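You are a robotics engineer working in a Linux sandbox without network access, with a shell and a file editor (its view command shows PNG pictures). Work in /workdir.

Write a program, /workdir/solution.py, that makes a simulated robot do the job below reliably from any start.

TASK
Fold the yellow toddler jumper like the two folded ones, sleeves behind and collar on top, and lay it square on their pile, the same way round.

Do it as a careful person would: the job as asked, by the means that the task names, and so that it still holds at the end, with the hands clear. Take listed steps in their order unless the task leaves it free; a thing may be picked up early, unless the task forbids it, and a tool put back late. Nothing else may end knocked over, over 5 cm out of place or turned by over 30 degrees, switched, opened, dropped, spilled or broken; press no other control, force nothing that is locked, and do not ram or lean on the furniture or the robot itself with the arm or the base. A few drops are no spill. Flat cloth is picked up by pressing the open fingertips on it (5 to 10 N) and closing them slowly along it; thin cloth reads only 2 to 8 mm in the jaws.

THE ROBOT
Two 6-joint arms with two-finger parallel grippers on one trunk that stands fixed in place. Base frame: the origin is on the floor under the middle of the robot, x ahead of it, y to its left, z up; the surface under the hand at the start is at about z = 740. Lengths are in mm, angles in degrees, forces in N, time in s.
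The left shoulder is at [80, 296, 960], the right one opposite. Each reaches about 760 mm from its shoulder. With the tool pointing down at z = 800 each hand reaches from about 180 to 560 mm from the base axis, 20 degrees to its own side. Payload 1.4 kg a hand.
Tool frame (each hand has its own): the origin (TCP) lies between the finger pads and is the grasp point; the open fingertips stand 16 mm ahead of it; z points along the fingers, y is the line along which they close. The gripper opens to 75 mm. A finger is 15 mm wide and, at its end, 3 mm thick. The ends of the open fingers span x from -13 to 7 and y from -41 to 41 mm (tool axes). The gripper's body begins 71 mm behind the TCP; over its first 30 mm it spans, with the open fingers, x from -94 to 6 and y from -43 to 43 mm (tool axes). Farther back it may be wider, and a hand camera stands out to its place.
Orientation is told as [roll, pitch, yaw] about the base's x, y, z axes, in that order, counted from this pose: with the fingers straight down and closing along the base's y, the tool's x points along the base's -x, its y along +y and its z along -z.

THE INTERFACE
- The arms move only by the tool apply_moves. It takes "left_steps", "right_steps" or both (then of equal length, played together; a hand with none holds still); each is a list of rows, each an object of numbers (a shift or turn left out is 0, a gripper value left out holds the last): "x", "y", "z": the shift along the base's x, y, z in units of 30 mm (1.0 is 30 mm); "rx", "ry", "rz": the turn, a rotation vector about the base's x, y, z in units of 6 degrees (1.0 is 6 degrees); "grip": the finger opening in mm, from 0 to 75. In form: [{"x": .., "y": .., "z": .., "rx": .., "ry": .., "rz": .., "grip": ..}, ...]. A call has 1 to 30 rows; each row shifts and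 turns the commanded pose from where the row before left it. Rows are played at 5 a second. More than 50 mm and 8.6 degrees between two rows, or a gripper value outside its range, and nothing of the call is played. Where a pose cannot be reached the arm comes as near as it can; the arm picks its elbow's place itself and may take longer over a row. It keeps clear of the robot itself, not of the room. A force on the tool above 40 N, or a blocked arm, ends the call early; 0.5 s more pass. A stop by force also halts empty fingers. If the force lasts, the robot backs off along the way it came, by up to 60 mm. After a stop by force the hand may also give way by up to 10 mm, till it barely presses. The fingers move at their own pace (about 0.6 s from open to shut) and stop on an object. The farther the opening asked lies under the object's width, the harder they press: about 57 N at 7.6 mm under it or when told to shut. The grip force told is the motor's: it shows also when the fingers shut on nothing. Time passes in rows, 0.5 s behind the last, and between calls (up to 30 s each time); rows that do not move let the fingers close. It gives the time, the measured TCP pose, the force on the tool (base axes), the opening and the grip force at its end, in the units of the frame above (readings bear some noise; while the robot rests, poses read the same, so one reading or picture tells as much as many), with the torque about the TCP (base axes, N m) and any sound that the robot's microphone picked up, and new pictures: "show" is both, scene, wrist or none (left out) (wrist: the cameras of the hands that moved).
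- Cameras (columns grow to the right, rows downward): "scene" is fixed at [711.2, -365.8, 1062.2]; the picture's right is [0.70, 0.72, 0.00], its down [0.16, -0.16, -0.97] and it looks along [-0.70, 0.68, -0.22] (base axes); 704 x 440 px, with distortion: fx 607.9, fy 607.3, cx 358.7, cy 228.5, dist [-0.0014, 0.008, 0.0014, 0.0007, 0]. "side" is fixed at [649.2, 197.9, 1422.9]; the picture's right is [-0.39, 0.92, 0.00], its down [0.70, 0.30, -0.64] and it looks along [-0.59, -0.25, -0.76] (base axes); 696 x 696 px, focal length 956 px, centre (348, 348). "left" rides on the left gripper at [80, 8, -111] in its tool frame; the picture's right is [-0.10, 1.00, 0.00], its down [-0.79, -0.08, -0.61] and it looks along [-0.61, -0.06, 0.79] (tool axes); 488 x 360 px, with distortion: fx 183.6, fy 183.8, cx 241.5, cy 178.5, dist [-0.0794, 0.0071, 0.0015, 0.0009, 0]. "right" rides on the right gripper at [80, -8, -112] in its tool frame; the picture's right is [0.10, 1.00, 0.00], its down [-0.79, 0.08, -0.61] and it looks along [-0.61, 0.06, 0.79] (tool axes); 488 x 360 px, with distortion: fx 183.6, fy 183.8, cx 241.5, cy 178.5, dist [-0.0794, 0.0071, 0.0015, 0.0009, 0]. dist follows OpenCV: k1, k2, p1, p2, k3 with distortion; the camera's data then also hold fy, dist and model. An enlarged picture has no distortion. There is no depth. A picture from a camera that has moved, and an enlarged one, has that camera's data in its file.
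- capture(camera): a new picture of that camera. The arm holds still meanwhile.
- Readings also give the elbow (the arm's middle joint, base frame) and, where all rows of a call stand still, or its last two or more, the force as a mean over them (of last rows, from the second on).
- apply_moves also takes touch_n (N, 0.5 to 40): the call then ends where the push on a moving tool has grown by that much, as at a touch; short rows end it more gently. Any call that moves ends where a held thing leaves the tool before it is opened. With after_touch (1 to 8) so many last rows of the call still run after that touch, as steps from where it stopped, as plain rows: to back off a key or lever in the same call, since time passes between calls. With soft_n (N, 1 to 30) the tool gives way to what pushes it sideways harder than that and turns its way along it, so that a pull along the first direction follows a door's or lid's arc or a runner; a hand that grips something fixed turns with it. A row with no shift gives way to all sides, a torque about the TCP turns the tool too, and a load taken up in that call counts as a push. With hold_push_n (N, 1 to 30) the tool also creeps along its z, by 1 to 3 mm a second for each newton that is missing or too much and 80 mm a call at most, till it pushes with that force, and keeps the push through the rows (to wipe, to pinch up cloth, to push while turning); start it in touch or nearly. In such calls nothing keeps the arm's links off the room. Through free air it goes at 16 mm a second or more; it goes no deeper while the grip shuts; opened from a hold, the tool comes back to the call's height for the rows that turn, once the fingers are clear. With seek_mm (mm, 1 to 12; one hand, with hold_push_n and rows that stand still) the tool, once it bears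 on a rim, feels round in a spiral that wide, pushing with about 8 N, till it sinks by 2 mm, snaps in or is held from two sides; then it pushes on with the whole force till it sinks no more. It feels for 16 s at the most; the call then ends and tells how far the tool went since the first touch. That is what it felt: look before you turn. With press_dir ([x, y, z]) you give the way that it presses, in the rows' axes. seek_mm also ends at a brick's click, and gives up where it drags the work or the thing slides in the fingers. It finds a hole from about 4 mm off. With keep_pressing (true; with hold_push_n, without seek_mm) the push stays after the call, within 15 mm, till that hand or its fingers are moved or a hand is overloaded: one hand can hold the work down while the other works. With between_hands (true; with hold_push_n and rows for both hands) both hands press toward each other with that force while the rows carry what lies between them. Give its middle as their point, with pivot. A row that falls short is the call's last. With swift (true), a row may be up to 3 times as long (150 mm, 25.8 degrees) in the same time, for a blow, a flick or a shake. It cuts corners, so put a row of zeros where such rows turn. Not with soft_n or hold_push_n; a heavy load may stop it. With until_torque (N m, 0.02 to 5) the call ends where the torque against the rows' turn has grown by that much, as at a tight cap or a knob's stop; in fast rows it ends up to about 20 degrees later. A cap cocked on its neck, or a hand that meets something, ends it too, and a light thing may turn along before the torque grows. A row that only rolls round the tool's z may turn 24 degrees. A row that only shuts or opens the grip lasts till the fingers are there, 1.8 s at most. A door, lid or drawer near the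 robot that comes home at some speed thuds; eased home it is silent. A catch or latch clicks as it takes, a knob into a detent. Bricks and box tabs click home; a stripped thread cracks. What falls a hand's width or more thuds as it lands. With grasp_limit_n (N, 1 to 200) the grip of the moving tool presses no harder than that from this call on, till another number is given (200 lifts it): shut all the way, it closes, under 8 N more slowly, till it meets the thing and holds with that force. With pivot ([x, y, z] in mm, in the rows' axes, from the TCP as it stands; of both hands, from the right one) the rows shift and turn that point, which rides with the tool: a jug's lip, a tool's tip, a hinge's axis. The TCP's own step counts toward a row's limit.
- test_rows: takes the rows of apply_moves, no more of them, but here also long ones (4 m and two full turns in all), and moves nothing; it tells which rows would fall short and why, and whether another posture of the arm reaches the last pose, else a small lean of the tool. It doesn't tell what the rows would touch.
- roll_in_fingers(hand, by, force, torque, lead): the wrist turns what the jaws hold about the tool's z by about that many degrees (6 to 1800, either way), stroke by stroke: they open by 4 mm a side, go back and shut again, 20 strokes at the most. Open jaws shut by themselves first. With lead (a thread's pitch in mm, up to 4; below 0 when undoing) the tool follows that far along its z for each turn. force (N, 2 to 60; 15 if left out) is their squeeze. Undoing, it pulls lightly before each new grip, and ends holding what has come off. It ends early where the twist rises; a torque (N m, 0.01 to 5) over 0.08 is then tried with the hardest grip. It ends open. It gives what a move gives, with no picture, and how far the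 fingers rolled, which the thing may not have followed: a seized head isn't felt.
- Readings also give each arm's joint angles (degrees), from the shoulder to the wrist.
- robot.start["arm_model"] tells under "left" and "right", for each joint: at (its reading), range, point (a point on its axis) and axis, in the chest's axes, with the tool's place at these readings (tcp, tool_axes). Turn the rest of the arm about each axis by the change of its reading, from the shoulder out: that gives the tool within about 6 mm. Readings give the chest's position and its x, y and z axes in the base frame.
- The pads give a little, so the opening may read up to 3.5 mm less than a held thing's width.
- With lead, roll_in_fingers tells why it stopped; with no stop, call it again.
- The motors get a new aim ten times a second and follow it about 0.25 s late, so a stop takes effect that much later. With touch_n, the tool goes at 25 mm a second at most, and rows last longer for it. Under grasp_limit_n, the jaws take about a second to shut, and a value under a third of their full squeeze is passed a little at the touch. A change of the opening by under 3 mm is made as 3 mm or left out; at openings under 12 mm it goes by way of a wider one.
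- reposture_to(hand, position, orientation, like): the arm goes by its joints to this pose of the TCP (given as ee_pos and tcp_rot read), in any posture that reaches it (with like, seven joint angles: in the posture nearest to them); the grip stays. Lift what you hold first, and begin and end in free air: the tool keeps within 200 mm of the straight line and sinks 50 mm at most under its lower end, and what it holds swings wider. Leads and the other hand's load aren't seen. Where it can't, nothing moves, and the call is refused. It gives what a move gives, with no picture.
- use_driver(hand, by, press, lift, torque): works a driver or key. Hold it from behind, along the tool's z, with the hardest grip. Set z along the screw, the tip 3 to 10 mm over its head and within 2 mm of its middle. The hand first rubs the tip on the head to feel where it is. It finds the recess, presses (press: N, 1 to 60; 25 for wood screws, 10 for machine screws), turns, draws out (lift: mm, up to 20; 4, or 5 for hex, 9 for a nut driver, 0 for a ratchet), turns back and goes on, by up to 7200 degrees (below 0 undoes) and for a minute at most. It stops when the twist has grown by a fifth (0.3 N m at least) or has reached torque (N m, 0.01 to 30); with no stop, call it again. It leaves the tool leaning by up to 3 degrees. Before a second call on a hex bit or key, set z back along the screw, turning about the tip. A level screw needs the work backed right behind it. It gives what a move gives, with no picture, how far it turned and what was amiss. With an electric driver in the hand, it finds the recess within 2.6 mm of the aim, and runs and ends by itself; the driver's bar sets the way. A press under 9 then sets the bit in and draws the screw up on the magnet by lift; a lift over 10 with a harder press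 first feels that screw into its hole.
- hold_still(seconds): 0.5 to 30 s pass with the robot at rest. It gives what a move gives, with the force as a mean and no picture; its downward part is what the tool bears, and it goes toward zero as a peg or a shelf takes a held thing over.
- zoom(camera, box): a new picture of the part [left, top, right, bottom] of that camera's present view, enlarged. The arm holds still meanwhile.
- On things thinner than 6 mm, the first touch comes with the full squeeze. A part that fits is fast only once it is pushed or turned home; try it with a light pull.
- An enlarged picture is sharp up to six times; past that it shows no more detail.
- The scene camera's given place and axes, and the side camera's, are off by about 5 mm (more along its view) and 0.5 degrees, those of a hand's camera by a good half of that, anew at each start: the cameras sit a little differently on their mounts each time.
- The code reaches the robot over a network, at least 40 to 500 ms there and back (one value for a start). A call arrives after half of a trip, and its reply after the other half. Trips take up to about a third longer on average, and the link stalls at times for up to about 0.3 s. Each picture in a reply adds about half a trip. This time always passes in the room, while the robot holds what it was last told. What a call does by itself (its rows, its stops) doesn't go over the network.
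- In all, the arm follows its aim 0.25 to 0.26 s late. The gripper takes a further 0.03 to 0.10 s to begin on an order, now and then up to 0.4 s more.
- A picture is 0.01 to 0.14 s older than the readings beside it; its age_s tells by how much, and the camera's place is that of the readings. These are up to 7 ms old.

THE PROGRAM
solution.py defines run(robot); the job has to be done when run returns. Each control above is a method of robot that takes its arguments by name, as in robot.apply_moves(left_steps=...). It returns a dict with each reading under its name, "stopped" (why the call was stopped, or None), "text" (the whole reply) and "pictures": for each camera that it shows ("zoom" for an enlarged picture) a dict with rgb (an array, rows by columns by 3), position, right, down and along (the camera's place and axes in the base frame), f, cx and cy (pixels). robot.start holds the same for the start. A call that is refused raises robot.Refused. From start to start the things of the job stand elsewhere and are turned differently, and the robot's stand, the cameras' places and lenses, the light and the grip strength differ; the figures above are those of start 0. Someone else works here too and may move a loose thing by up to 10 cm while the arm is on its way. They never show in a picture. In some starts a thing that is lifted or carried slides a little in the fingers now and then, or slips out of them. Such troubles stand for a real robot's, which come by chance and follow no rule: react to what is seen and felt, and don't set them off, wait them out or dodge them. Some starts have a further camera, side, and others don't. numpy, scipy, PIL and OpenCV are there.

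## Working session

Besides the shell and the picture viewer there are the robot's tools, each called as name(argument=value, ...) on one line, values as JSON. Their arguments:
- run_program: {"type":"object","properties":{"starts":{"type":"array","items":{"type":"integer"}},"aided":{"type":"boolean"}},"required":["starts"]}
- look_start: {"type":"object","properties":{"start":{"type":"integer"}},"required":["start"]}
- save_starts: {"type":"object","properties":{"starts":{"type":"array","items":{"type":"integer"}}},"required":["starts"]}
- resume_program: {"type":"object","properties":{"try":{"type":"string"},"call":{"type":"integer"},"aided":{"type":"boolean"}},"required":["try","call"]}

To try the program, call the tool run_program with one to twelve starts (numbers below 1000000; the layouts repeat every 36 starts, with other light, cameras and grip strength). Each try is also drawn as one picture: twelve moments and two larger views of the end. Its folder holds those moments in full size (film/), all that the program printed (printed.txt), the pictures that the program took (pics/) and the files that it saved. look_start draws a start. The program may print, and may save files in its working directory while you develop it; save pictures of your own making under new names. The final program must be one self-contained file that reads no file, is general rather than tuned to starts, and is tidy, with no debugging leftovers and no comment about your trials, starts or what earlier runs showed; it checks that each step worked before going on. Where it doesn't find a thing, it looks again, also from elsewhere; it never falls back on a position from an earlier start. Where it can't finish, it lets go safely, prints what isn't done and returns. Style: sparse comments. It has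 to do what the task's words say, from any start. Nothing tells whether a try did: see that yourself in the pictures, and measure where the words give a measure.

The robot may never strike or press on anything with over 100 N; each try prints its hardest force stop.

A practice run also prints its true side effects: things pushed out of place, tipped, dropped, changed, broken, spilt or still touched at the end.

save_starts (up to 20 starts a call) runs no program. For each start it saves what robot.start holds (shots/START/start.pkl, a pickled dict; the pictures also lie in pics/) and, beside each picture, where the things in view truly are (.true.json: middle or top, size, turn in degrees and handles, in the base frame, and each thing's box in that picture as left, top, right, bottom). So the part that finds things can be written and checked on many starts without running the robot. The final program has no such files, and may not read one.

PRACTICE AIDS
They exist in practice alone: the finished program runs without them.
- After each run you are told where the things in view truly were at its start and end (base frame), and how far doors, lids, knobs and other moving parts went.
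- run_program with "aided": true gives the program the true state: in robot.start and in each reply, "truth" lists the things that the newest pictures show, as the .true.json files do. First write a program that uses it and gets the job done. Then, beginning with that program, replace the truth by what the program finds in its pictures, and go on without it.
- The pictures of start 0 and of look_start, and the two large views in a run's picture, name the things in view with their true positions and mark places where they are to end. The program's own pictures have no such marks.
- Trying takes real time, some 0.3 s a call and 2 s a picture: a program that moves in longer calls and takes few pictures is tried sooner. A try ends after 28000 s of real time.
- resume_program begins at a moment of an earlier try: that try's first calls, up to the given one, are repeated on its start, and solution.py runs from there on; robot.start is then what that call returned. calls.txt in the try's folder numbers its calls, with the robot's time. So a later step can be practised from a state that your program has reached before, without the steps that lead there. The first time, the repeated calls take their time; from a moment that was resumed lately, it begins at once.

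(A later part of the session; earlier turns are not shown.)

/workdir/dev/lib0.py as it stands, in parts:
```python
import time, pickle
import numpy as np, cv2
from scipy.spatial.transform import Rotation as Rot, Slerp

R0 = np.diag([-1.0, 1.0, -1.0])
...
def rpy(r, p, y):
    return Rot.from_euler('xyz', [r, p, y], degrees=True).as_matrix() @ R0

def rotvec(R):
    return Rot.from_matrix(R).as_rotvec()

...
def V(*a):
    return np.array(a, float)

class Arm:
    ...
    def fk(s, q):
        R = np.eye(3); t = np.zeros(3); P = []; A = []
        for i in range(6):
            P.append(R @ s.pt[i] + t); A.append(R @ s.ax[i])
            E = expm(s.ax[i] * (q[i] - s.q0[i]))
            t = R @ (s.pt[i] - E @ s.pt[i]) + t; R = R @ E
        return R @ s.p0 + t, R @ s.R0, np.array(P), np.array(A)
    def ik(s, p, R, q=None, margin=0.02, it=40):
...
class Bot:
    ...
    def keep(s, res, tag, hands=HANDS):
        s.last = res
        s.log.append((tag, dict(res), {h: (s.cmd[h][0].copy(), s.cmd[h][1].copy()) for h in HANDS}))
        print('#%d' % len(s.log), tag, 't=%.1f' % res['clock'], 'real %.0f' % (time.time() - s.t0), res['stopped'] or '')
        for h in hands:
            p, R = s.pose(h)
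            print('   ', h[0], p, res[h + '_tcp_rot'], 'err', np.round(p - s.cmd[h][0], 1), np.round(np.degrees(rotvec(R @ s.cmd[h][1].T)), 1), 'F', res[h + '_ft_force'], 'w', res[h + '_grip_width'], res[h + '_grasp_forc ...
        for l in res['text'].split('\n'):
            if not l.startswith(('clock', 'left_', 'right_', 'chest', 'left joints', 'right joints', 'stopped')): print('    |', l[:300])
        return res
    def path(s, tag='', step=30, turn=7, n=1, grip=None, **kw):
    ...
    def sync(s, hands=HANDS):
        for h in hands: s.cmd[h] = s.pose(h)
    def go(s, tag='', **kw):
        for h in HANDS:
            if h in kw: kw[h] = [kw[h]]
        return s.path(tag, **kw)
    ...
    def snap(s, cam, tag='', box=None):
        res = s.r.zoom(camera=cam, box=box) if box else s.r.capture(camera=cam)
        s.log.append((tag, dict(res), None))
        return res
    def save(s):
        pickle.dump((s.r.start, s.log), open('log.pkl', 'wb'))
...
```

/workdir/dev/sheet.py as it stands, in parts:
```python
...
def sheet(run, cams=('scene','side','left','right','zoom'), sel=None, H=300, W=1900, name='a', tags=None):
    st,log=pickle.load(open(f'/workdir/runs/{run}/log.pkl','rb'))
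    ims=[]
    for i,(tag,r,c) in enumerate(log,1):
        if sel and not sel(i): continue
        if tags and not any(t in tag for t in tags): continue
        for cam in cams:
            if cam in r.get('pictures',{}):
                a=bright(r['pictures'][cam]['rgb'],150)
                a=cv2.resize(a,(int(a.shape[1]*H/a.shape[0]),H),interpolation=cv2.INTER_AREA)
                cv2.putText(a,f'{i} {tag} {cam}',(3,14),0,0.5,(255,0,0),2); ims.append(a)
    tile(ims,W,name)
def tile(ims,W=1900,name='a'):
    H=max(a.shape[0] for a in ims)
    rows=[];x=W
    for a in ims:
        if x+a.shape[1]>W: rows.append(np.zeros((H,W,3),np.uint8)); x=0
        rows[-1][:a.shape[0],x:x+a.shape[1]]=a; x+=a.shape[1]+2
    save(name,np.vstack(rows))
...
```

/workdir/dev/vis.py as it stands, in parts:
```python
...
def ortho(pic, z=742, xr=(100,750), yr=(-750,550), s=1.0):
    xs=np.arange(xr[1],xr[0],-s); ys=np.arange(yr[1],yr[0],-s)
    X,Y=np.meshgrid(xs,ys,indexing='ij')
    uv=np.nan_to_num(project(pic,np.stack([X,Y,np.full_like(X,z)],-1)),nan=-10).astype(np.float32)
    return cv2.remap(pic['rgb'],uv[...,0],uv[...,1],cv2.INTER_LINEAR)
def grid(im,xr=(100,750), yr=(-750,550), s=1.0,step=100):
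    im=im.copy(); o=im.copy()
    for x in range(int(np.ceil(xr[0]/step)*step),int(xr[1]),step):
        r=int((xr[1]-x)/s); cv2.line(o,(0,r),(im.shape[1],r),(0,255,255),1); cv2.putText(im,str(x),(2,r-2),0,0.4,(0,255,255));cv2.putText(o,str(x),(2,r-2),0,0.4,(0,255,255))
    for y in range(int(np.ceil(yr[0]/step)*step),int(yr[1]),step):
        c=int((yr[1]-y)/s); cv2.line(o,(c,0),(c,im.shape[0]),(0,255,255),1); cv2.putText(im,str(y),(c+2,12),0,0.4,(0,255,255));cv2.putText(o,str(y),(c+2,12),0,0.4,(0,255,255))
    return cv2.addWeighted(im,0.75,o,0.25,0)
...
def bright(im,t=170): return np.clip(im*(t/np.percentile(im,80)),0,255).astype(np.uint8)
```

View /workdir/v/a.png

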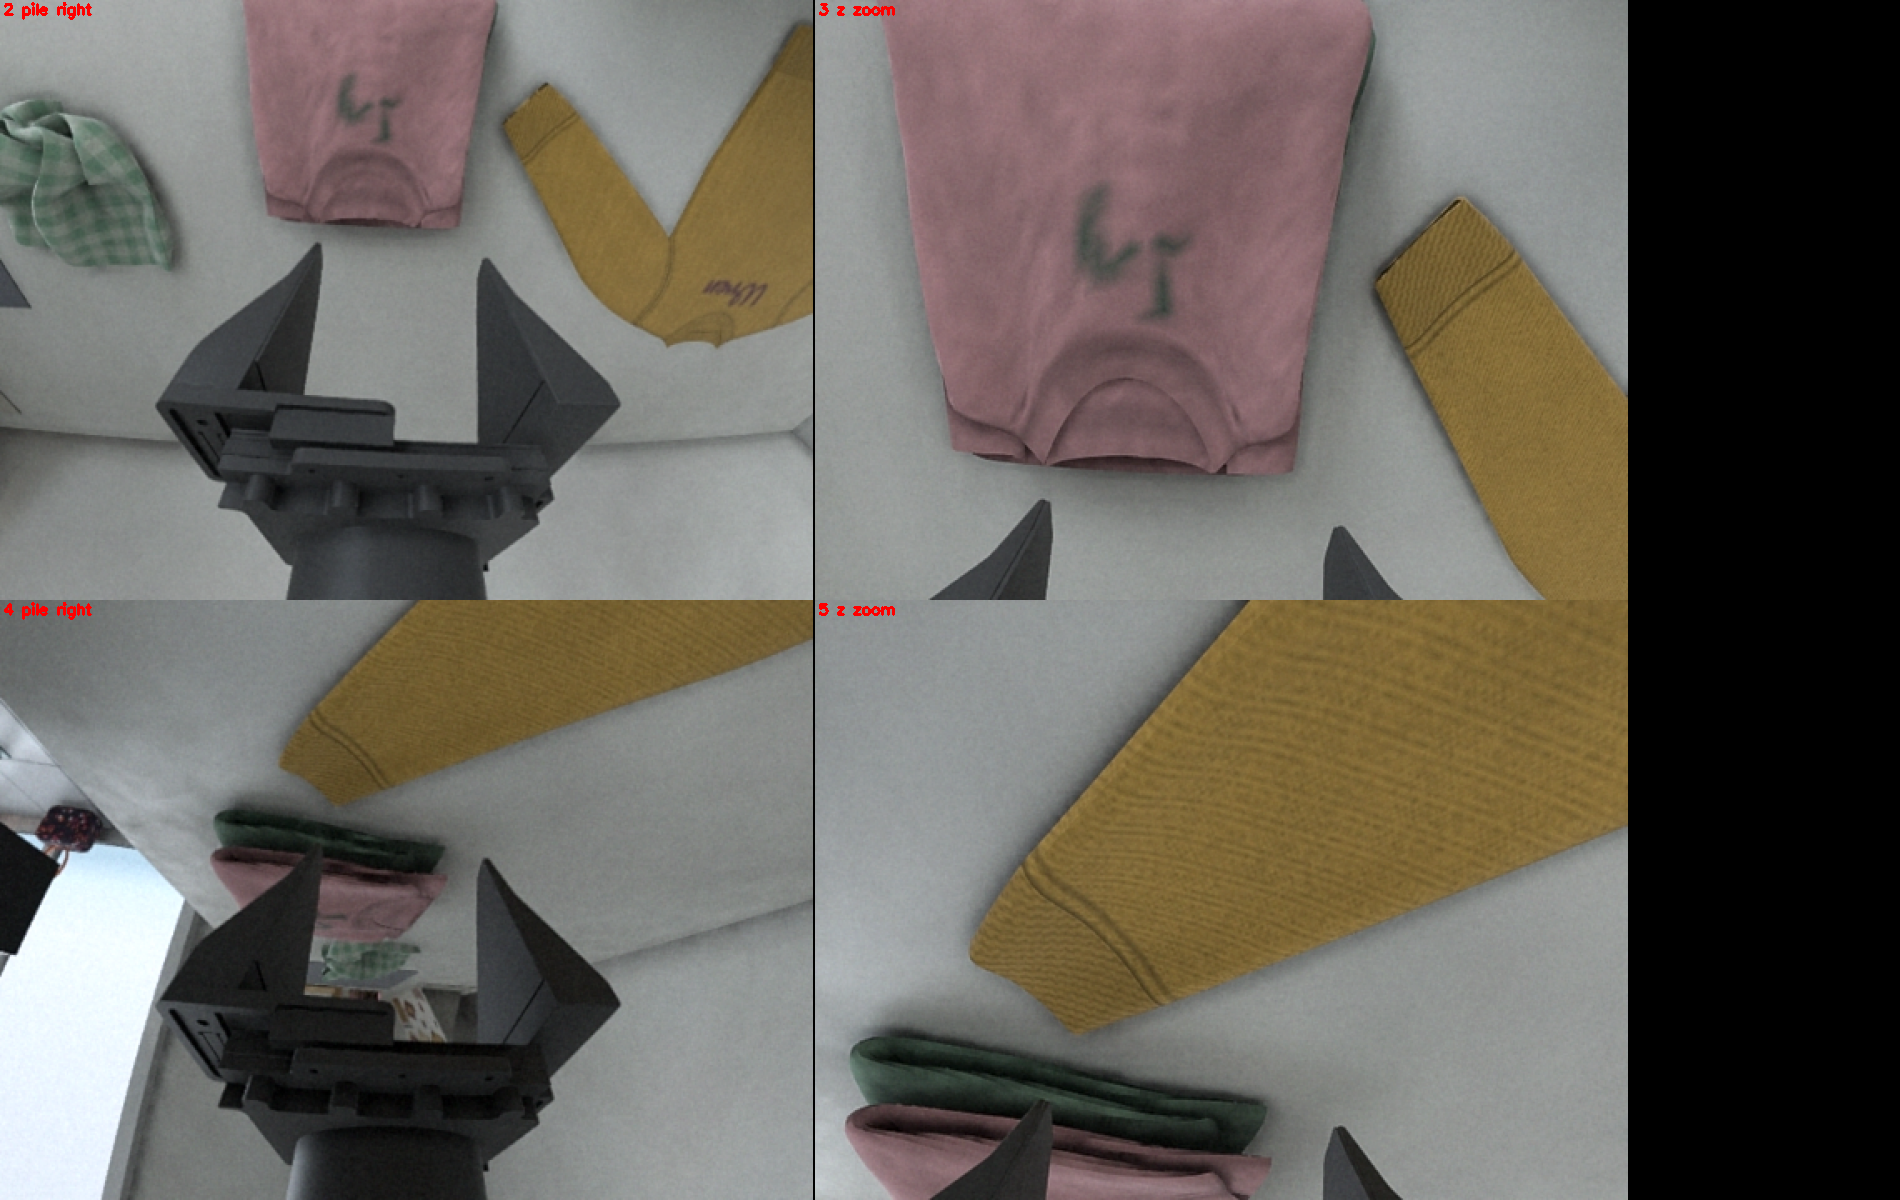

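```bash
cd /workdir/dev && cat > lib1.py <<'EOF'
KJ = np.array([80, 80, 80, 10, 10, 10.0]) * 1000
TIP = V(-3, 0, 16)
TABLE = 740.0

def tcp_at(tip, R):
    """TCP pose whose fingertips' lowest corner is at the height of tip."""
    low = min((R @ V(x, 0, 16))[2] for x in (-9, 5))
    c = R @ TIP
    return V(tip[0] - c[0], tip[1] - c[1], tip[2] - low), R

def loaded(b, h, pose, F):
    p, R = pose
    q, e = b.arm[h].ik(p, R)
    _, _, P, A = b.arm[h].fk(q)
    tau = np.cross(A, p + R @ TIP - P) @ np.asarray(F, float)
    return b.arm[h].fk(q + tau / KJ)[:2]

def ways(*l):
    return {h: [d[h] for d in l] for h in l[0]}

def grip_path(b, tag, seq, **kw):
    """seq: list of ({hand: pose}, grip); one row each."""
    rows = {}
    for d, g in seq:
        for h, (p, R) in d.items():
            dd = (p - b.cmd[h][0]) / 30; w = np.degrees(rotvec(R @ b.cmd[h][1].T)) / 6
            rows.setdefault(h + '_steps', []).append(dict(zip(('x', 'y', 'z', 'rx', 'ry', 'rz', 'grip'), map(float, [*dd, *w, g]))))
            b.cmd[h] = (p, R)
    res = b.rows(tag, **rows, **kw)
    if res['stopped']: b.sync()
    return res

def pinch(b, spots, w=36, F=6, z=TABLE + 3, show=None):
    """spots: {hand: (xy, R, shift while closing)}"""
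    at = lambda h, dz, k: tcp_at(V(*(spots[h][0] + k * spots[h][2]), z + dz), spots[h][1])
    seq = [({h: at(h, dz, 0) for h in spots}, w) for dz in (15, 8, 3)]
    seq += [({h: loaded(b, h, at(h, 0, 0), V(0, 0, -f * F)) for h in spots}, w) for f in (0.25, 0.6, 1)]
    grip_path(b, 'press', seq)
    seq = [({h: loaded(b, h, at(h, 0, k), V(0, 0, -F * (1 + 0.02 * k))) for h in spots}, w * (1 - k)) for k in np.linspace(0, 1, 7)[1:]]
    seq += [seq[-1]]
    grip_path(b, 'close', seq, **({'show': show} if show else {}))
    seq = [({h: loaded(b, h, at(h, dz, 1), V(0, 0, -f * F)) for h in spots}, 0) for f, dz in ((0.5, 0), (0, 0), (0, 10), (0, 25))]
    return grip_path(b, 'raise', seq)

def both(x, y, z, pitch, yc=0, yaw=0):
    return dict(left=tcp_at(V(x, yc + y, z), rpy(0, pitch, -yaw)), right=tcp_at(V(x, yc - y, z), rpy(0, pitch, yaw)))

def variant(robot):
    xs = [383.6, 332.1, -13.4, 759.8, 563.0, 6.4, 267.7, 16.2, 169.9, 775.3, 158.9, 506.2]
    return int(np.argmin([abs(robot.start['pictures']['scene']['position'][0] - x) for x in xs]))
EOF
cat > e4.py <<'EOF'
def run(robot):
    b = Bot(robot)
    v = variant(robot)
    half, yaw, pyaw = [(92, 0, 0), (78, 0, 0), (85, 35, 0), (85, 35, -20)][v]
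    print('variant', v)
    xg = 588 + (92 - half) * 0.36 - 20
    b.go('over', **both(xg, half + 8, 775, -32, yaw=pyaw), grip=36, step=45, show='wrist')
    pinch(b, {'left': (V(xg, half + 8), rpy(0, -32, -pyaw), V(0, -12)), 'right': (V(xg, -half - 8), rpy(0, -32, pyaw), V(0, 12))})
    y = half - 2
    b.path('lift', **ways(both(545, y, 850, -40), both(500, y, 1000, -50, yaw=yaw), both(500, y, 1160, -60, yaw=yaw)), step=35, show='both')
    b.snap('side')
    xh = 520
    b.path('lay', **ways(both(xh + 10, y, 1135, -60, yaw=yaw), both(xh - 20, y, 1090, -58, yaw=yaw), both(xh - 200, y, 915, -35, yaw=yaw)), step=25, show='both')
    b.snap('side')
    b.path('over', **ways(both(xh - 140, y, 905, -35, yaw=yaw), both(xh - 80, y, 860, -35, yaw=yaw / 2), both(xh - 35, y, 795, -35), both(xh - 30, y, 762, -35)), step=22, show='both')
    b.go('open', **both(xh - 30, y, 763, -35), grip=30, n=2)
    b.go('up', **both(xh - 30, y, 810, -35))
    b.go('look', **both(440, 150, 970, -8), grip=75, show='both')
    b.snap('side')
    b.save()
EOF
cat lib0.py lib1.py e4.py > ../solution.py
```

```text
(no output)
```

run_program(starts=[8,44,80,116], aided=true)

```text
start 8: the program ran to its end; ended at 26 s after 13 calls; force stops 0; side effects: none; picture: runs/008_start8/film.png
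truly, at the start (base frame, mm): yellow toddler jumper middle [413.0, 0.0, 742.0], its own corners (two of the hem, then the upper outer ends) [[312.0, 353.0, 746.0], [312.0, -353.0, 746.0], [555.0, -165.0, 741.0], [555.0, 164.0, 741.0]], the middle of its top edge [596.0, 0.0, 742.0], 100% lying open; folded toddler jumper middle [352.0, -504.0, 778.0], turned -89.0 degrees; folded toddler jumper middle [346.0, -497.0, 753.0], turned -91.0 degrees
truly, at the end (base frame, mm): yellow toddler jumper middle [392.0, -5.0, 750.0], its own corners (two of the hem, then the upper outer ends) [[484.0, 105.0, 742.0], [491.0, -96.0, 742.0], [450.0, -103.0, 745.0], [447.0, 120.0, 745.0]], the middle of its top edge [515.0, 1.0, 742.0], 41% lying open; folded toddler jumper middle [352.0, -504.0, 778.0], turned -89.0 degrees; folded toddler jumper middle [346.0, -497.0, 753.0], turned -91.0 degrees
eal 3 
    l [555.4 100.9 792.3] [-0.3, -31.5, 0.5] err [-1.6  0.9  1.1] [-0.3  0.5  0.3] F [-3.0, 0.5, 0.2] w 36.0 0.1
    r [553.4 -98.3 791.8] [-0.1, -31.8, 0.3] err [-3.6  1.7  0.6] [-0.1  0.2  0.2] F [0.3, 1.0, 0.5] w 36.0 0.1
#2 press t=4.4 real 17 
    l [556.4  98.8 761.6] [-0.4, -31.8, 0.1] err [ 27.7 -11.5  32.8] [-2.5 -6.3  0.2] F [1.3, -0.2, 8.2] w 36.0 0.0
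    r [554.6 -98.4 761.2] [0.0, -31.5, 0.3] err [25.9 11.9 32.4] [ 2.2 -6.  -0. ] F [0.4, 0.7, 4.1] w 36.0 0.1
#3 close t=6.7 real 53 
    l [555.1  91.9 761.4] [0.5, -31.5, -0.2] err [26.7 -7.1 33.6] [-1.9 -6.1  0.4] F [-0.6, 0.1, 5.7] w 2.5 55.2
    r [554.5 -91.6 760.9] [-0.5, -31.3, 0.2] err [26.1  7.4 33.1] [ 1.9 -5.9 -0.4] F [-0.8, -1.5, 6.5] w 2.5 54.9
#4 raise t=8.2 real 77 
    l [554.1  89.1 778. ] [0.7, -31.4, -0.2] err [-2.9  1.1 -6.2] [0.6 0.6 0.2] F [-0.2, 1.1, -0.8] w 2.5 54.7
    r [555.4 -89.4 777.4] [-0.5, -31.4, 0.0] err [-1.6 -1.4 -6.8] [-0.4  0.6 -0.3] F [-0.9, -0.9, -0.9] w 2.5 54.7
#5 lift t=11.5 real 104 
    l [ 481.3   91.3 1169.5] [-1.2, -59.8, 0.9] err [-3.3  1.3 -2.8] [-0.6  0.2 -0.1] F [-2.0, 1.9, -2.5] w 2.5 55.3
    r [ 484.6  -91.1 1168.7] [0.2, -59.4, -0.2] err [-0.  -1.1 -3.6] [ 0.1  0.6 -0. ] F [-1.9, -1.5, -2.1] w 2.5 55.6
#7 lay t=16.0 real 135 
    l [308.8  90.  929.8] [0.1, -34.8, 0.1] err [ 0.4  0.  -1.2] [0.1 0.2 0.2] F [-0.5, 1.2, -1.3] w 2.5 55.4
    r [308.9 -88.  930.8] [-0.2, -34.8, 0.0] err [ 0.5  2.  -0.2] [-0.2  0.2 -0.1] F [0.3, 0.0, 0.2] w 2.5 54.9
#9 over t=20.0 real 162 
    l [476.9  89.7 780. ] [0.0, -34.8, 0.1] err [-1.5 -0.3  2. ] [-0.   0.2  0.1] F [-1.0, -0.7, 0.5] w 2.5 55.7
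    r [475.9 -88.2 778.3] [-0.1, -34.8, -0.1] err [-2.5  1.8  0.3] [-0.1  0.2 -0.2] F [-0.2, -0.1, 0.0] w 2.5 54.9
#10 open t=21.7 real 172 
    l [477.5  90.4 779.8] [0.0, -34.8, 0.2] err [-0.9  0.4  0.8] [-0.   0.2  0.2] F [0.3, -1.0, -0.1] w 29.5 0.0
    r [477.2 -88.8 779.5] [0.0, -34.9, -0.2] err [-1.2  1.2  0.5] [ 0.   0.1 -0.2] F [-0.3, -0.5, 0.3] w 29.5 0.0
#11 up t=22.8 real 180 
    l [476.4  89.8 823.8] [0.2, -34.5, -0.1] err [-2.  -0.2 -2.2] [0.2 0.5 0. ] F [-0.2, -0.2, -1.0] w 29.5 0.0
    r [475.9 -89.2 821.8] [-0.3, -34.6, -0.1] err [-2.5  0.8 -4.2] [-0.2  0.4 -0.3] F [0.8, -0.1, -0.1] w 29.5 0.0
#12 look t=24.7 real 183 
    l [433.6 151.5 986.6] [0.0, -8.2, 0.3] err [-1.2  1.5  0.1] [ 0.  -0.2  0.3] F [-0.9, 0.2, -0.3] w 74.9 0.1
    r [ 437.6 -151.9  986.8] [0.0, -8.3, -0.1] err [ 2.8 -1.9  0.3] [-0.  -0.3 -0.1] F [0.0, 0.0, -0.7] w 74.5 0.1

start 44: the program ran to its end; ended at 20 s after 13 calls; force stops 0; side effects: none; picture: runs/008_start44/film.png
truly, at the start (base frame, mm): yellow toddler jumper middle [413.0, 0.0, 742.0], its own corners (two of the hem, then the upper outer ends) [[312.0, 353.0, 746.0], [312.0, -353.0, 746.0], [555.0, -164.0, 741.0], [555.0, 164.0, 741.0]], the middle of its top edge [596.0, 0.0, 742.0], 100% lying open; folded toddler jumper middle [352.0, -504.0, 778.0], turned -89.0 degrees; folded toddler jumper middle [346.0, -496.0, 753.0], turned -91.0 degrees
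truly, at the end (base frame, mm): yellow toddler jumper middle [393.0, 1.0, 757.0], its own corners (two of the hem, then the upper outer ends) [[525.0, 74.0, 744.0], [517.0, -62.0, 745.0], [408.0, -135.0, 768.0], [461.0, 102.0, 763.0]], the middle of its top edge [423.0, -4.0, 747.0], 31% lying open; folded toddler jumper middle [352.0, -504.0, 778.0], turned -89.0 degrees; folded toddler jumper middle [346.0, -496.0, 753.0], turned -91.0 degrees
 [ 26.2 -13.8  33. ] [-2.6 -6.2 -0.1] F [-1.7, 0.3, 7.1] w 36.0 0.1
    r [559.7 -83.9 761. ] [0.4, -31.8, 0.1] err [25.7 12.9 33.1] [ 2.6 -6.3 -0.1] F [-0.5, 0.8, 7.4] w 36.0 0.1
#3 close t=6.0 real 38 
    l [560.8  75.9 761.3] [0.0, -31.5, 0.0] err [27.2 -9.6 34.4] [-2.4 -6.1  0.4] F [-1.9, 0.5, 6.9] w 4.0 6.2
    r [559.7 -76.4 760.9] [-0.2, -31.5, 0.2] err [26.   9.1 34. ] [ 2.3 -6.1 -0.3] F [-0.1, -0.9, 5.0] w 3.0 19.9
#4 raise t=7.4 real 50 
    l [561.6  74.4 777.7] [-0.2, -31.6, -0.1] err [-0.4  0.4 -6.5] [-0.2  0.4 -0.2] F [0.5, -0.1, -1.0] w 3.8 5.8
    r [560.3 -74.7 777.8] [-0.2, -31.4, 0.2] err [-1.7 -0.7 -6.4] [-0.2  0.6  0.1] F [-0.3, 0.1, -1.0] w 3.0 19.1
#5 lift t=10.6 real 77 
    l [ 485.5   76.6 1170.2] [-0.6, -59.8, 0.6] err [ 0.9  0.6 -2.1] [-0.3  0.2  0.1] F [-1.1, 1.3, -2.2] w 3.8 6.1
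    r [ 483.9  -76.5 1169.3] [0.7, -59.5, -0.6] err [-0.7 -0.5 -3. ] [0.4 0.5 0. ] F [-1.8, -1.5, -3.9] w 3.0 19.4
#7 lay t=13.5 real 101 
    l [ 391.5   74.6 1006.8] [0.1, -45.3, -0.4] err [83.1 -1.4 75.8] [  0.  -10.3  -0.3] F [0.9, -1.4, 1.0] w 3.8 6.3
    r [381.6 -75.  998.9] [-0.1, -44.1, 0.2] err [73.2  1.  67.9] [-0.1 -9.1  0.1] F [1.6, 1.6, 0.4] w 3.0 19.7
    | left hand out of reach, approached as far as the arm can: row 11 (row 11: the arm would meet the other arm; short by 15.0 mm and 1.0 degrees)
#9 over t=14.9 real 113 
    l [377.1  75.3 961.2] [-0.2, -39.9, 0.2] err [-101.3   -0.7  183.2] [-0.2 -4.9  0.1] F [-1.3, 0.0, -1.5] w 3.8 6.4
    r [372.  -75.1 954.2] [0.2, -38.9, -0.1] err [-106.4    0.9  176.2] [ 0.2 -3.9  0. ] F [-1.9, -0.1, 0.1] w 3.0 20.0
    | left hand out of reach, approached as far as the arm can: row 3 (row 3: the arm would meet the other arm; short by 3.0 mm and 0.0 degrees)
#10 open t=17.0 real 129 
    l [477.3  77.6 779.8] [0.1, -35.0, 0.4] err [-1.1  1.6  0.8] [0.1 0.  0.5] F [-2.3, 1.1, 1.3] w 29.9 0.1
    r [475.7 -77.3 778.4] [-0.6, -34.9, 0.0] err [-2.7 -1.3 -0.6] [-0.5  0.1 -0.3] F [-1.2, -0.8, 0.5] w 30.0 0.1
#11 up t=17.9 real 133 
    l [478.4  77.  821.6] [0.3, -34.8, 0.2] err [ 0.   1.  -4.4] [0.2 0.2 0.4] F [-0.5, 0.4, -0.3] w 29.9 0.1
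    r [476.3 -78.7 820.9] [-0.7, -34.7, 0.0] err [-2.1 -2.7 -5.1] [-0.6  0.3 -0.4] F [-0.1, 0.8, -0.6] w 30.0 0.1
#12 look t=19.9 real 137 
    l [434.7 150.7 987.4] [0.5, -8.1, 0.0] err [-0.1  0.7  0.9] [ 0.5 -0.1  0.1] F [-1.6, 0.6, -1.6] w 75.0 0.1
    r [ 432.6 -150.9  985.3] [-0.1, -7.9, -0.1] err [-2.2 -0.9 -1.2] [-0.1  0.1 -0.1] F [-0.3, -0.3, -1.4] w 75.0 0.1

start 80: the program ran to its end; ended at 28 s after 13 calls; force stops 0; side effects: none; picture: runs/008_start80/film.png
truly, at the start (base frame, mm): yellow toddler jumper middle [413.0, 0.0, 742.0], its own corners (two of the hem, then the upper outer ends) [[312.0, 353.0, 746.0], [312.0, -353.0, 746.0], [555.0, -165.0, 741.0], [555.0, 164.0, 741.0]], the middle of its top edge [596.0, 0.0, 742.0], 100% lying open; folded toddler jumper middle [352.0, -504.0, 778.0], turned -89.0 degrees; folded toddler jumper middle [346.0, -497.0, 753.0], turned -91.0 degrees
truly, at the end (base frame, mm): yellow toddler jumper middle [398.0, 0.0, 750.0], its own corners (two of the hem, then the upper outer ends) [[504.0, 109.0, 743.0], [468.0, -134.0, 742.0], [449.0, -100.0, 750.0], [443.0, 102.0, 741.0]], the middle of its top edge [516.0, 2.0, 742.0], 45% lying open; folded toddler jumper middle [352.0, -504.0, 778.0], turned -89.0 degrees; folded toddler jumper middle [346.0, -497.0, 753.0], turned -91.0 degrees
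ver t=2.1 real 3 
    l [558.5  95.9 793.3] [-0.3, -31.9, 0.4] err [-1.   2.9  2.1] [-0.3  0.1  0.2] F [-1.9, 1.2, -0.2] w 36.1 0.1
    r [556.6 -92.7 792.3] [0.3, -31.8, 0.2] err [-2.9  0.3  1.1] [0.3 0.2 0.4] F [-2.4, -1.4, 0.8] w 36.1 0.0
#2 press t=4.5 real 15 
    l [558.1  93.  761.6] [-0.1, -31.7, 0.0] err [ 26.8 -10.5  33.3] [-2.3 -6.2  0.3] F [1.5, -0.4, 6.0] w 36.1 0.0
    r [556.6 -91.7 760.7] [0.2, -31.4, 0.4] err [25.3 11.8 32.4] [ 2.4 -5.9  0.1] F [-2.4, -0.1, 6.0] w 36.1 0.0
#3 close t=6.7 real 44 
    l [557.2  84.7 760.9] [0.3, -31.7, -0.2] err [26.2 -7.5 33.6] [-2.1 -6.3  0.3] F [-0.7, 0.0, 6.4] w 2.8 54.8
    r [557.3 -83.7 760.9] [0.1, -31.4, 0.1] err [26.3  8.5 33.5] [ 2.5 -6.  -0.2] F [-1.7, -1.1, 6.8] w 2.5 54.9
#4 raise t=8.4 real 59 
    l [556.8  83.4 778.5] [0.4, -31.9, 0.0] err [-2.7  2.4 -5.7] [0.3 0.1 0.2] F [0.0, 0.4, 0.0] w 2.8 54.9
    r [558.5 -82.  778.5] [0.0, -31.4, -0.1] err [-1.  -1.  -5.7] [-0.   0.6 -0.1] F [0.0, -0.2, 0.0] w 2.5 55.3
#5 lift t=12.0 real 92 
    l [ 485.3   91.2 1171.8] [-0.5, -59.9, -34.6] err [-2.1 -0.6 -0.5] [-0.1  0.2 -0. ] F [-0.8, 0.0, -2.5] w 2.5 55.2
    r [ 487.4  -91.2 1170.7] [0.7, -60.0, 34.7] err [-0.   0.6 -1.6] [0.3 0.2 0.3] F [-1.4, 0.0, -1.9] w 2.5 54.9
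#7 lay t=16.8 real 124 
    l [312.5  87.1 930.9] [-1.3, -35.6, -34.5] err [ 2.  -2.6 -0.1] [-1.2  0.1 -0.3] F [1.1, -1.1, 1.1] w 2.5 55.6
    r [312.5 -85.  931.7] [1.2, -35.7, 34.7] err [2.  4.7 0.7] [ 1.2 -0.   0.4] F [0.6, 1.8, 0.1] w 2.5 55.3
#9 over t=21.2 real 158 
    l [478.   82.1 780.8] [-0.5, -35.0, -0.3] err [-0.4 -0.9  2.8] [-0.4  0.  -0.6] F [-0.7, 0.5, -0.2] w 2.5 54.8
    r [478.  -80.1 780.4] [0.6, -34.9, 0.4] err [-0.4  2.9  2.4] [0.5 0.1 0.7] F [-1.2, -0.1, 0.4] w 2.5 54.4
#10 open t=23.4 real 174 
    l [478.5  82.6 780.8] [-0.3, -35.3, -0.3] err [ 0.1 -0.4  1.8] [-0.2 -0.3 -0.5] F [-0.4, -0.7, 0.4] w 29.7 0.1
    r [478.3 -81.  780.1] [0.1, -35.1, 0.4] err [-0.1  2.   1.1] [ 0.1 -0.1  0.5] F [0.0, 0.4, -0.4] w 30.5 0.0
#11 up t=24.6 real 182 
    l [475.8  83.  821.7] [0.1, -34.6, -0.5] err [-2.6  0.  -4.3] [ 0.1  0.4 -0.4] F [-0.4, -0.2, -1.2] w 29.7 0.1
    r [478.5 -81.5 822.8] [0.0, -34.8, 0.5] err [ 0.1  1.5 -3.2] [-0.   0.2  0.5] F [0.0, 0.2, -0.6] w 30.5 0.1
#12 look t=26.6 real 185 
    l [433.7 149.9 986.7] [0.3, -8.4, 0.3] err [-1.1 -0.1  0.2] [ 0.3 -0.4  0.3] F [-1.7, 1.0, -1.3] w 74.5 0.1
    r [ 436.1 -149.8  987. ] [-0.3, -8.3, 0.1] err [1.3 0.2 0.5] [-0.3 -0.3  0.1] F [-1.6, 0.1, -0.6] w 75.0 0.1

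start 116: the program ran to its end; ended at 28 s after 13 calls; force stops 0; side effects: none; picture: runs/008_start116/film.png
truly, at the start (base frame, mm): yellow toddler jumper middle [413.0, 0.0, 742.0], its own corners (two of the hem, then the upper outer ends) [[312.0, 353.0, 746.0], [312.0, -353.0, 746.0], [555.0, -164.0, 741.0], [555.0, 164.0, 741.0]], the middle of its top edge [596.0, 0.0, 742.0], 100% lying open; folded toddler jumper middle [352.0, -504.0, 778.0], turned -89.0 degrees; folded toddler jumper middle [346.0, -496.0, 753.0], turned -91.0 degrees
truly, at the end (base frame, mm): yellow toddler jumper middle [431.0, 5.0, 750.0], its own corners (two of the hem, then the upper outer ends) [[536.0, 130.0, 742.0], [509.0, -94.0, 745.0], [424.0, -72.0, 755.0], [446.0, 59.0, 751.0]], the middle of its top edge [510.0, -7.0, 744.0], 38% lying open; folded toddler jumper middle [352.0, -504.0, 778.0], turned -89.0 degrees; folded toddler jumper middle [346.0, -496.0, 753.0], turned -91.0 degrees
close t=6.5 real 45 stopped in row 6 (left hand): the arm was blocked (arm near the other arm); the commanded pose is now the measured one
    l [565.6  79.2 765.3] [-1.4, -32.7, 20.8] err [30.9 -6.7 36.5] [-2.5 -7.1  0.6] F [1.2, 0.2, -0.3] w 4.2 5.5
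    r [564.4 -78.9 765.1] [1.1, -32.5, -20.4] err [29.7  7.  36.3] [ 2.3 -6.8 -0.3] F [0.4, 0.0, 0.0] w 2.6 55.0
    | stops so far: 1
#4 raise t=8.1 real 63 
    l [563.1  79.7 764. ] [-1.0, -32.3, 20.5] err [  2.9   2.5 -20.2] [-0.7 -0.6 -0. ] F [-1.3, -0.3, 0.2] w 2.6 54.9
    r [559.4 -77.4 762. ] [0.0, -31.9, -19.9] err [ -0.7  -0.2 -22.2] [0.  0.1 0.1] F [1.0, 0.0, 4.3] w 2.6 55.3
    | left hand out of reach, approached as far as the arm can: row 1 (row 1: the arm would meet the other arm; short by 26.0 mm and 4.0 degrees)
    | stops so far: 1
#5 lift t=12.0 real 105 
    l [ 482.3   89.5 1142.1] [-2.2, -59.0, -34.4] err [ -5.1  -2.3 -30.2] [-0.3  1.5 -1.3] F [-2.0, -1.8, -2.4] w 2.2 54.8
    r [ 469.4  -89.7 1126.7] [-3.4, -57.0, 37.6] err [-18.    2.1 -45.6] [-3.2  1.4 -0.3] F [-0.2, 1.5, -1.2] w 2.6 55.2
    | stops so far: 1
#7 lay t=16.8 real 153 
    l [310.2  83.9 908.2] [-2.7, -35.8, -34.1] err [ -0.3  -5.8 -22.8] [-2.3  0.6 -0.7] F [0.6, -2.8, -0.1] w 2.2 54.9
    r [299.1 -83.7 892.9] [-0.6, -34.3, 35.8] err [-11.4   6.  -38.1] [-0.8  0.3  0.5] F [0.8, 1.8, 1.0] w 2.6 55.3
    | stops so far: 1
#9 over t=21.2 real 197 
    l [483.1  78.8 767. ] [-2.4, -36.4, 0.5] err [  4.7  -4.2 -11. ] [-1.9 -1.4 -0.9] F [-1.1, 0.8, 5.4] w 2.2 55.4
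    r [481.6 -70.4 766. ] [0.6, -36.5, 0.6] err [  3.2  12.6 -12. ] [ 0.5 -1.5  1. ] F [-1.2, -0.4, 9.9] w 2.6 55.2
    | stops so far: 1
#10 open t=23.1 real 210 
    l [483.8  78.7 765.3] [-2.4, -36.4, 0.5] err [  5.4  -4.3 -13.7] [-1.9 -1.4 -0.9] F [-1.2, -0.2, 3.5] w 30.1 0.1
    r [482.6 -74.6 765. ] [-0.1, -36.8, 0.1] err [  4.2   8.4 -14. ] [-0.1 -1.8  0. ] F [-2.2, -1.3, 8.4] w 30.4 0.1
    | stops so far: 1
#11 up t=24.3 real 218 
    l [474.2  86.3 796.6] [0.0, -33.9, -0.6] err [ -4.2   3.3 -29.4] [ 0.   1.1 -0.6] F [0.8, 0.0, -0.8] w 30.1 0.1
    r [461.  -89.6 777. ] [-3.8, -31.5, 2.1] err [-17.4  -6.6 -49. ] [-3.2  3.4  0. ] F [1.5, 0.9, 0.2] w 30.4 0.2
    | stops so far: 1
#12 look t=26.6 real 229 
    l [432.7 154.7 962.9] [0.0, -7.6, 0.0] err [ -2.1   4.7 -23.6] [0.  0.4 0. ] F [-2.7, 0.9, -1.9] w 74.6 0.0
    r [ 416.1 -154.8  941.6] [-2.3, -4.7, 1.6] err [-18.7  -4.8 -44.9] [-2.3  3.3  1.3] F [-0.7, -0.7, -0.6] w 74.9 0.0
    | stops so far: 1
```

```bash
cat /workdir/runs/*_start44/printed.txt
```

```text
variant 1
#1 over t=2.1 real 3 
    l [559.7  83.1 791.3] [-0.2, -31.8, -0.1] err [-2.3 -2.9  0.1] [-0.2  0.2 -0.2] F [0.5, 0.0, 0.4] w 36.0 0.1
    r [559.4 -83.8 792.1] [0.3, -31.8, 0.1] err [-2.6  2.2  0.9] [0.3 0.2 0.3] F [-2.3, -1.5, -0.7] w 36.0 0.2
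#2 press t=4.0 real 16 
    l [560.1  83.  760.9] [-0.3, -31.7, -0.3] err [ 26.2 -13.8  33. ] [-2.6 -6.2 -0.1] F [-1.7, 0.3, 7.1] w 36.0 0.1
    r [559.7 -83.9 761. ] [0.4, -31.8, 0.1] err [25.7 12.9 33.1] [ 2.6 -6.3 -0.1] F [-0.5, 0.8, 7.4] w 36.0 0.1
#3 close t=6.0 real 38 
    l [560.8  75.9 761.3] [0.0, -31.5, 0.0] err [27.2 -9.6 34.4] [-2.4 -6.1  0.4] F [-1.9, 0.5, 6.9] w 4.0 6.2
    r [559.7 -76.4 760.9] [-0.2, -31.5, 0.2] err [26.   9.1 34. ] [ 2.3 -6.1 -0.3] F [-0.1, -0.9, 5.0] w 3.0 19.9
#4 raise t=7.4 real 50 
    l [561.6  74.4 777.7] [-0.2, -31.6, -0.1] err [-0.4  0.4 -6.5] [-0.2  0.4 -0.2] F [0.5, -0.1, -1.0] w 3.8 5.8
    r [560.3 -74.7 777.8] [-0.2, -31.4, 0.2] err [-1.7 -0.7 -6.4] [-0.2  0.6  0.1] F [-0.3, 0.1, -1.0] w 3.0 19.1
#5 lift t=10.6 real 77 
    l [ 485.5   76.6 1170.2] [-0.6, -59.8, 0.6] err [ 0.9  0.6 -2.1] [-0.3  0.2  0.1] F [-1.1, 1.3, -2.2] w 3.8 6.1
    r [ 483.9  -76.5 1169.3] [0.7, -59.5, -0.6] err [-0.7 -0.5 -3. ] [0.4 0.5 0. ] F [-1.8, -1.5, -3.9] w 3.0 19.4
#7 lay t=13.5 real 101 
    l [ 391.5   74.6 1006.8] [0.1, -45.3, -0.4] err [83.1 -1.4 75.8] [  0.  -10.3  -0.3] F [0.9, -1.4, 1.0] w 3.8 6.3
    r [381.6 -75.  998.9] [-0.1, -44.1, 0.2] err [73.2  1.  67.9] [-0.1 -9.1  0.1] F [1.6, 1.6, 0.4] w 3.0 19.7
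    | left hand out of reach, approached as far as the arm can: row 11 (row 11: the arm would meet the other arm; short by 15.0 mm and 1.0 degrees)
#9 over t=14.9 real 113 
    l [377.1  75.3 961.2] [-0.2, -39.9, 0.2] err [-101.3   -0.7  183.2] [-0.2 -4.9  0.1] F [-1.3, 0.0, -1.5] w 3.8 6.4
    r [372.  -75.1 954.2] [0.2, -38.9, -0.1] err [-106.4    0.9  176.2] [ 0.2 -3.9  0. ] F [-1.9, -0.1, 0.1] w 3.0 20.0
    | left hand out of reach, approached as far as the arm can: row 3 (row 3: the arm would meet the other arm; short by 3.0 mm and 0.0 degrees)
#10 open t=17.0 real 129 
    l [477.3  77.6 779.8] [0.1, -35.0, 0.4] err [-1.1  1.6  0.8] [0.1 0.  0.5] F [-2.3, 1.1, 1.3] w 29.9 0.1
    r [475.7 -77.3 778.4] [-0.6, -34.9, 0.0] err [-2.7 -1.3 -0.6] [-0.5  0.1 -0.3] F [-1.2, -0.8, 0.5] w 30.0 0.1
#11 up t=17.9 real 133 
    l [478.4  77.  821.6] [0.3, -34.8, 0.2] err [ 0.   1.  -4.4] [0.2 0.2 0.4] F [-0.5, 0.4, -0.3] w 29.9 0.1
    r [476.3 -78.7 820.9] [-0.7, -34.7, 0.0] err [-2.1 -2.7 -5.1] [-0.6  0.3 -0.4] F [-0.1, 0.8, -0.6] w 30.0 0.1
#12 look t=19.9 real 137 
    l [434.7 150.7 987.4] [0.5, -8.1, 0.0] err [-0.1  0.7  0.9] [ 0.5 -0.1  0.1] F [-1.6, 0.6, -1.6] w 75.0 0.1
    r [ 432.6 -150.9  985.3] [-0.1, -7.9, -0.1] err [-2.2 -0.9 -1.2] [-0.1  0.1 -0.1] F [-0.3, -0.3, -1.4] w 75.0 0.1
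```

```bash
cd /workdir/dev; cat >> sheet.py <<'EOF'
def load(run):
    return pickle.load(open(f'/workdir/runs/{run}/log.pkl','rb'))
def pics(run,tag,cam):
    return [r['pictures'][cam] for t,r,c in load(run)[1] if t==tag and cam in r.get('pictures',{})]
def fit(a,H): return cv2.resize(a,(int(a.shape[1]*H/a.shape[0]),H),interpolation=cv2.INTER_AREA)
def label(a,t):
    a=np.ascontiguousarray(a); cv2.putText(a,t,(3,a.shape[0]-6),0,0.5,(255,0,0),2); return a
EOF
python3 -c "
from sheet import *
ims=[]
for s in [8,80,116]:
    run=f'008_start{s}'
    kw=dict(xr=(250,600),yr=(-175,175),s=0.93)
    for c in ['left','right']: ims.append(label(grid(bright(ortho(pics(run,'look',c)[0],z=755,**kw)),step=50,**kw),run))
    for p in pics(run,'','side'): ims.append(fit(bright(p['rgb']),376))
tile(ims)
"
```

```text
(no output)
```

View /workdir/v/a.png

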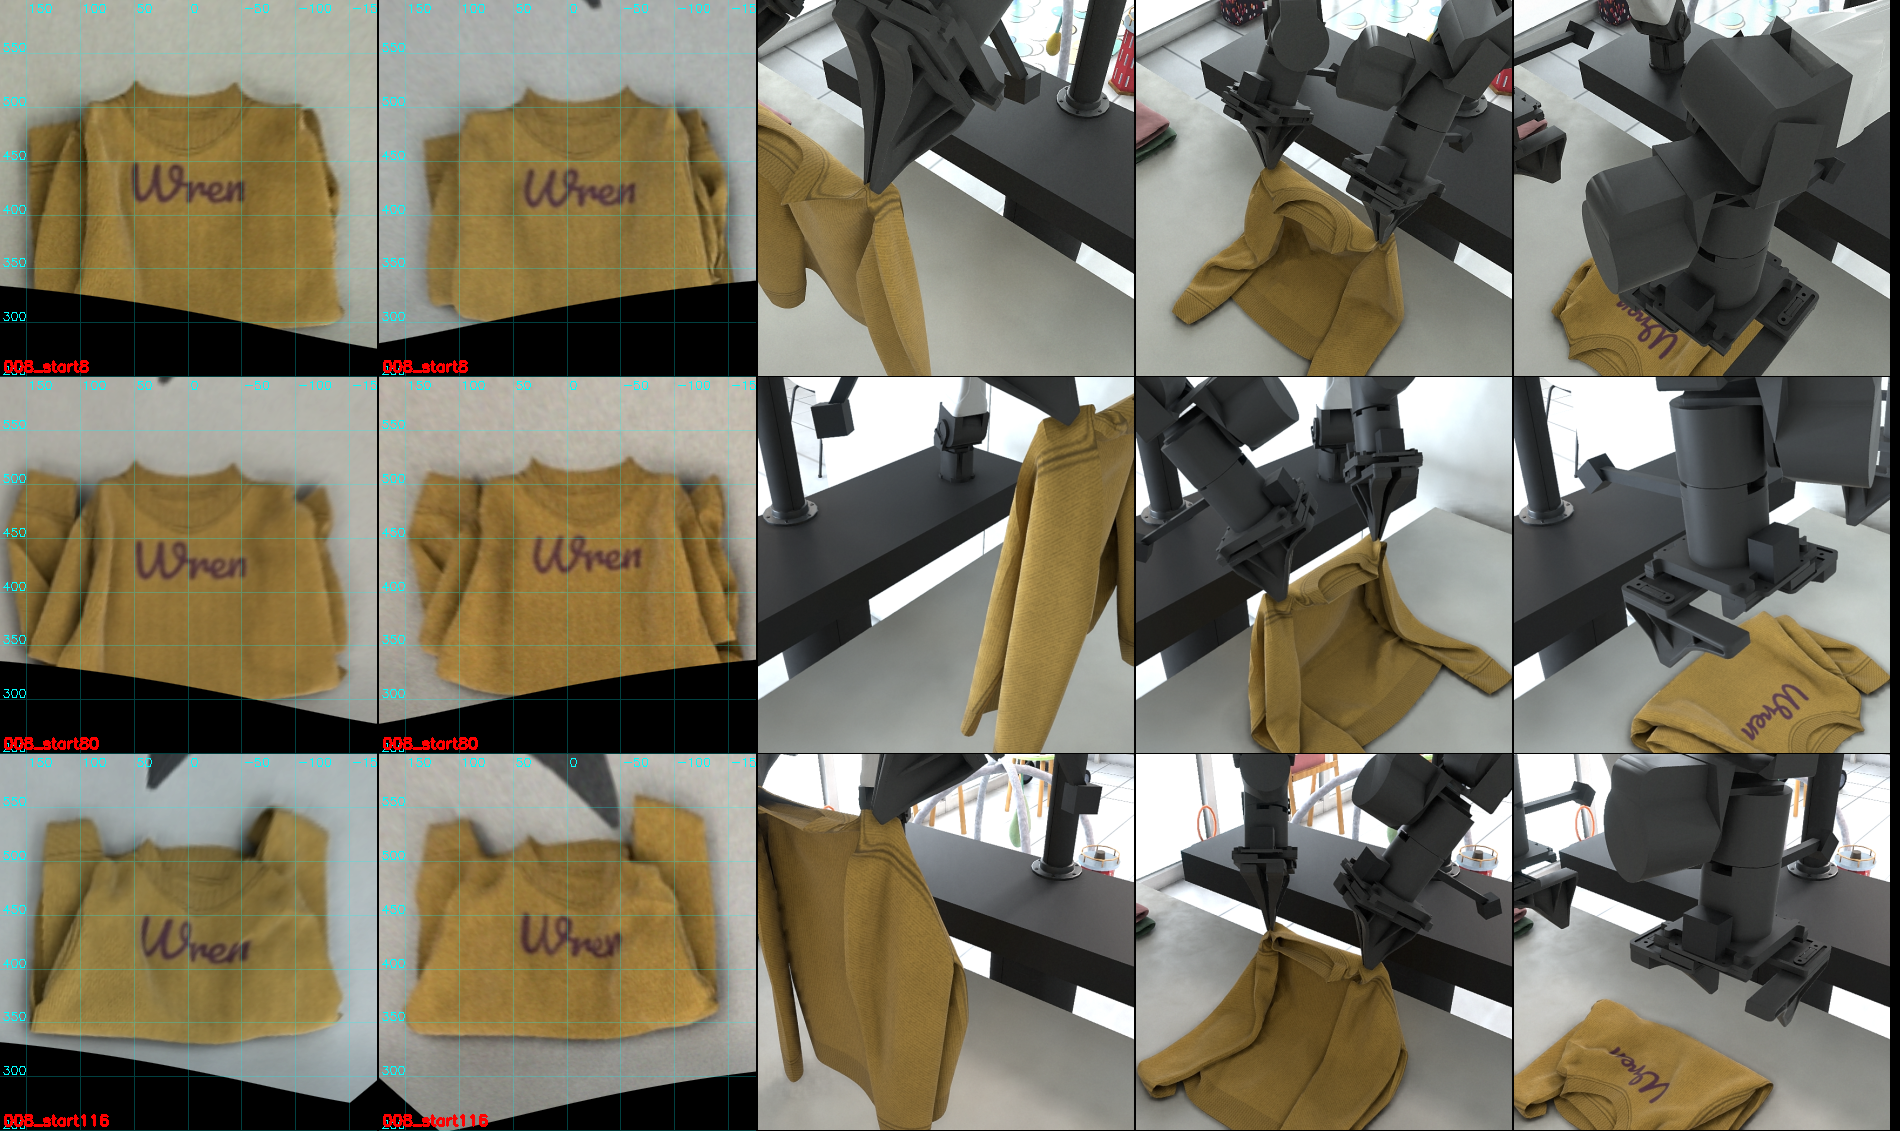

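```bash
cd /workdir/dev && python3 - <<'EOF'
s=open('lib0.py').read()
s=s.replace("import time, pickle","import time, pickle\n_LOG = open('log.txt', 'w')\ndef say(*a):\n    print(*a, file=_LOG, flush=True)")
s=s.replace("        print('#%d'","        if res['stopped'] or 'out of reach' in res['text']: print('#%d' % len(s.log), tag, (res['stopped'] or [l for l in res['text'].split('\\n') if 'reach' in l][0])[:170])\n        say('#%d'").replace("            print('   ', h[0]","            say('   ', h[0]").replace(": print('    |'",": say('    |'")
open('lib0.py','w').write(s)
EOF
cat > e5.py <<'EOF'
def run(robot):
    b = Bot(robot)
    v = variant(robot)
    half, gyaw, eyaw = [(92, 0, 0), (125, 0, 0), (92, 45, 60), (125, 45, 60), (92, 65, 70), (125, 65, 70), (125, 0, 60), (92, 0, 60), (110, 0, 0), (140, 0, 0), (110, 45, 45), (140, 45, 45)][v]
    print('variant', v, half, gyaw, eyaw)
    if v < 6:
        for x, y, z, pt, yw in [(330, 150, 960, 0, 0), (430, 120, 930, -3, 0), (480, 130, 880, -8, 20), (300, 150, 940, 0, 30), (400, 250, 940, 0, 40), (450, 300, 880, 0, 60), (520, 120, 830, -20, 0), (420, 120, 800, 0, 0), (400, 320, 930, 0, 10), (450, 150, 1030, -27, 0), (500, 130, 830, -25, 50), (430, 120, 930, -3, 0)]:
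            b.go('cal', **both(x, y, z, pt, yaw=yw), step=45, show='wrist')
    edge = 588 + (92 - half) * 0.38
    xg = edge - (14 if gyaw == 0 else 12)
    pt = -32 if gyaw == 0 else -40
    b.go('over', **both(xg, half + 4, 775, pt, yaw=gyaw), grip=36, step=45, show='wrist')
    sh = 10 if gyaw == 0 else 4
    pinch(b, {'left': (V(xg, half + 4), rpy(0, pt, -gyaw), V(0, -sh)), 'right': (V(xg, -half - 4), rpy(0, pt, gyaw), V(0, sh))})
    y = half + 4 - sh
    b.path('lift', **ways(both(560, y, 850, -45, yaw=gyaw), both(570, y, 1000, -52, yaw=gyaw * .7), both(600, y, 1160, -70, yaw=gyaw * .5)), step=35, show='both')
    b.snap('side')
    xh = 610
    b.path('lay', **ways(both(xh + 10, y, 1140, -70, yaw=gyaw * .5), both(xh - 25, y, 1090, -60, yaw=gyaw * .5), both(xh - 200, y, 920, -35, yaw=eyaw * .7), both(xh - 290, y, 830, -15, yaw=eyaw),
                         both(xh - 350, y, 775, -5 if eyaw == 0 else -20, yaw=eyaw), both(xh - 360, y, 752, -3 if eyaw == 0 else -20, yaw=eyaw)), step=25, show='both')
    ep = -3 if eyaw == 0 else -20
    b.go('open', **both(xh - 361, y, 752, ep, yaw=eyaw), grip=30, n=2)
    b.go('up', **both(xh - 375, y + 10, 810, ep + 3, yaw=eyaw))
    b.go('look', **both(360, 150, 960, 0), grip=75, show='wrist')
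    b.go('look', **both(450, 150, 990, -18), show='both')
    b.snap('side')
    b.save()
EOF
cat lib0.py lib1.py e5.py > ../solution.py
cat > dry.py <<'EOF'
import sys, pickle, os, numpy as np
os.chdir('/tmp')
src=open('/workdir/solution.py').read()
class Fake:
    def __init__(s,st): s.start=st
    def apply_moves(s,**k): return dict(s.start)
    def capture(s,**k): return dict(s.start)
    zoom=capture
for i in map(int,sys.argv[1:]):
    g={}; exec(src,g)
    try: g['run'](Fake(pickle.load(open(f'/workdir/shots/{i}/start.pkl','rb'))))
    except RuntimeError as e: print(i,e)
EOF
python3 dry.py 8 44 80 116 152 188 224 260 296 332 368 404
```

```text
variant 0 92 0 0
variant 1 125 0 0
variant 2 92 45 60
variant 3 125 45 60
variant 4 92 65 70
variant 5 125 65 70
variant 6 125 0 60
variant 7 92 0 60
variant 8 110 0 0
variant 9 140 0 0
variant 10 110 45 45
variant 11 140 45 45
```

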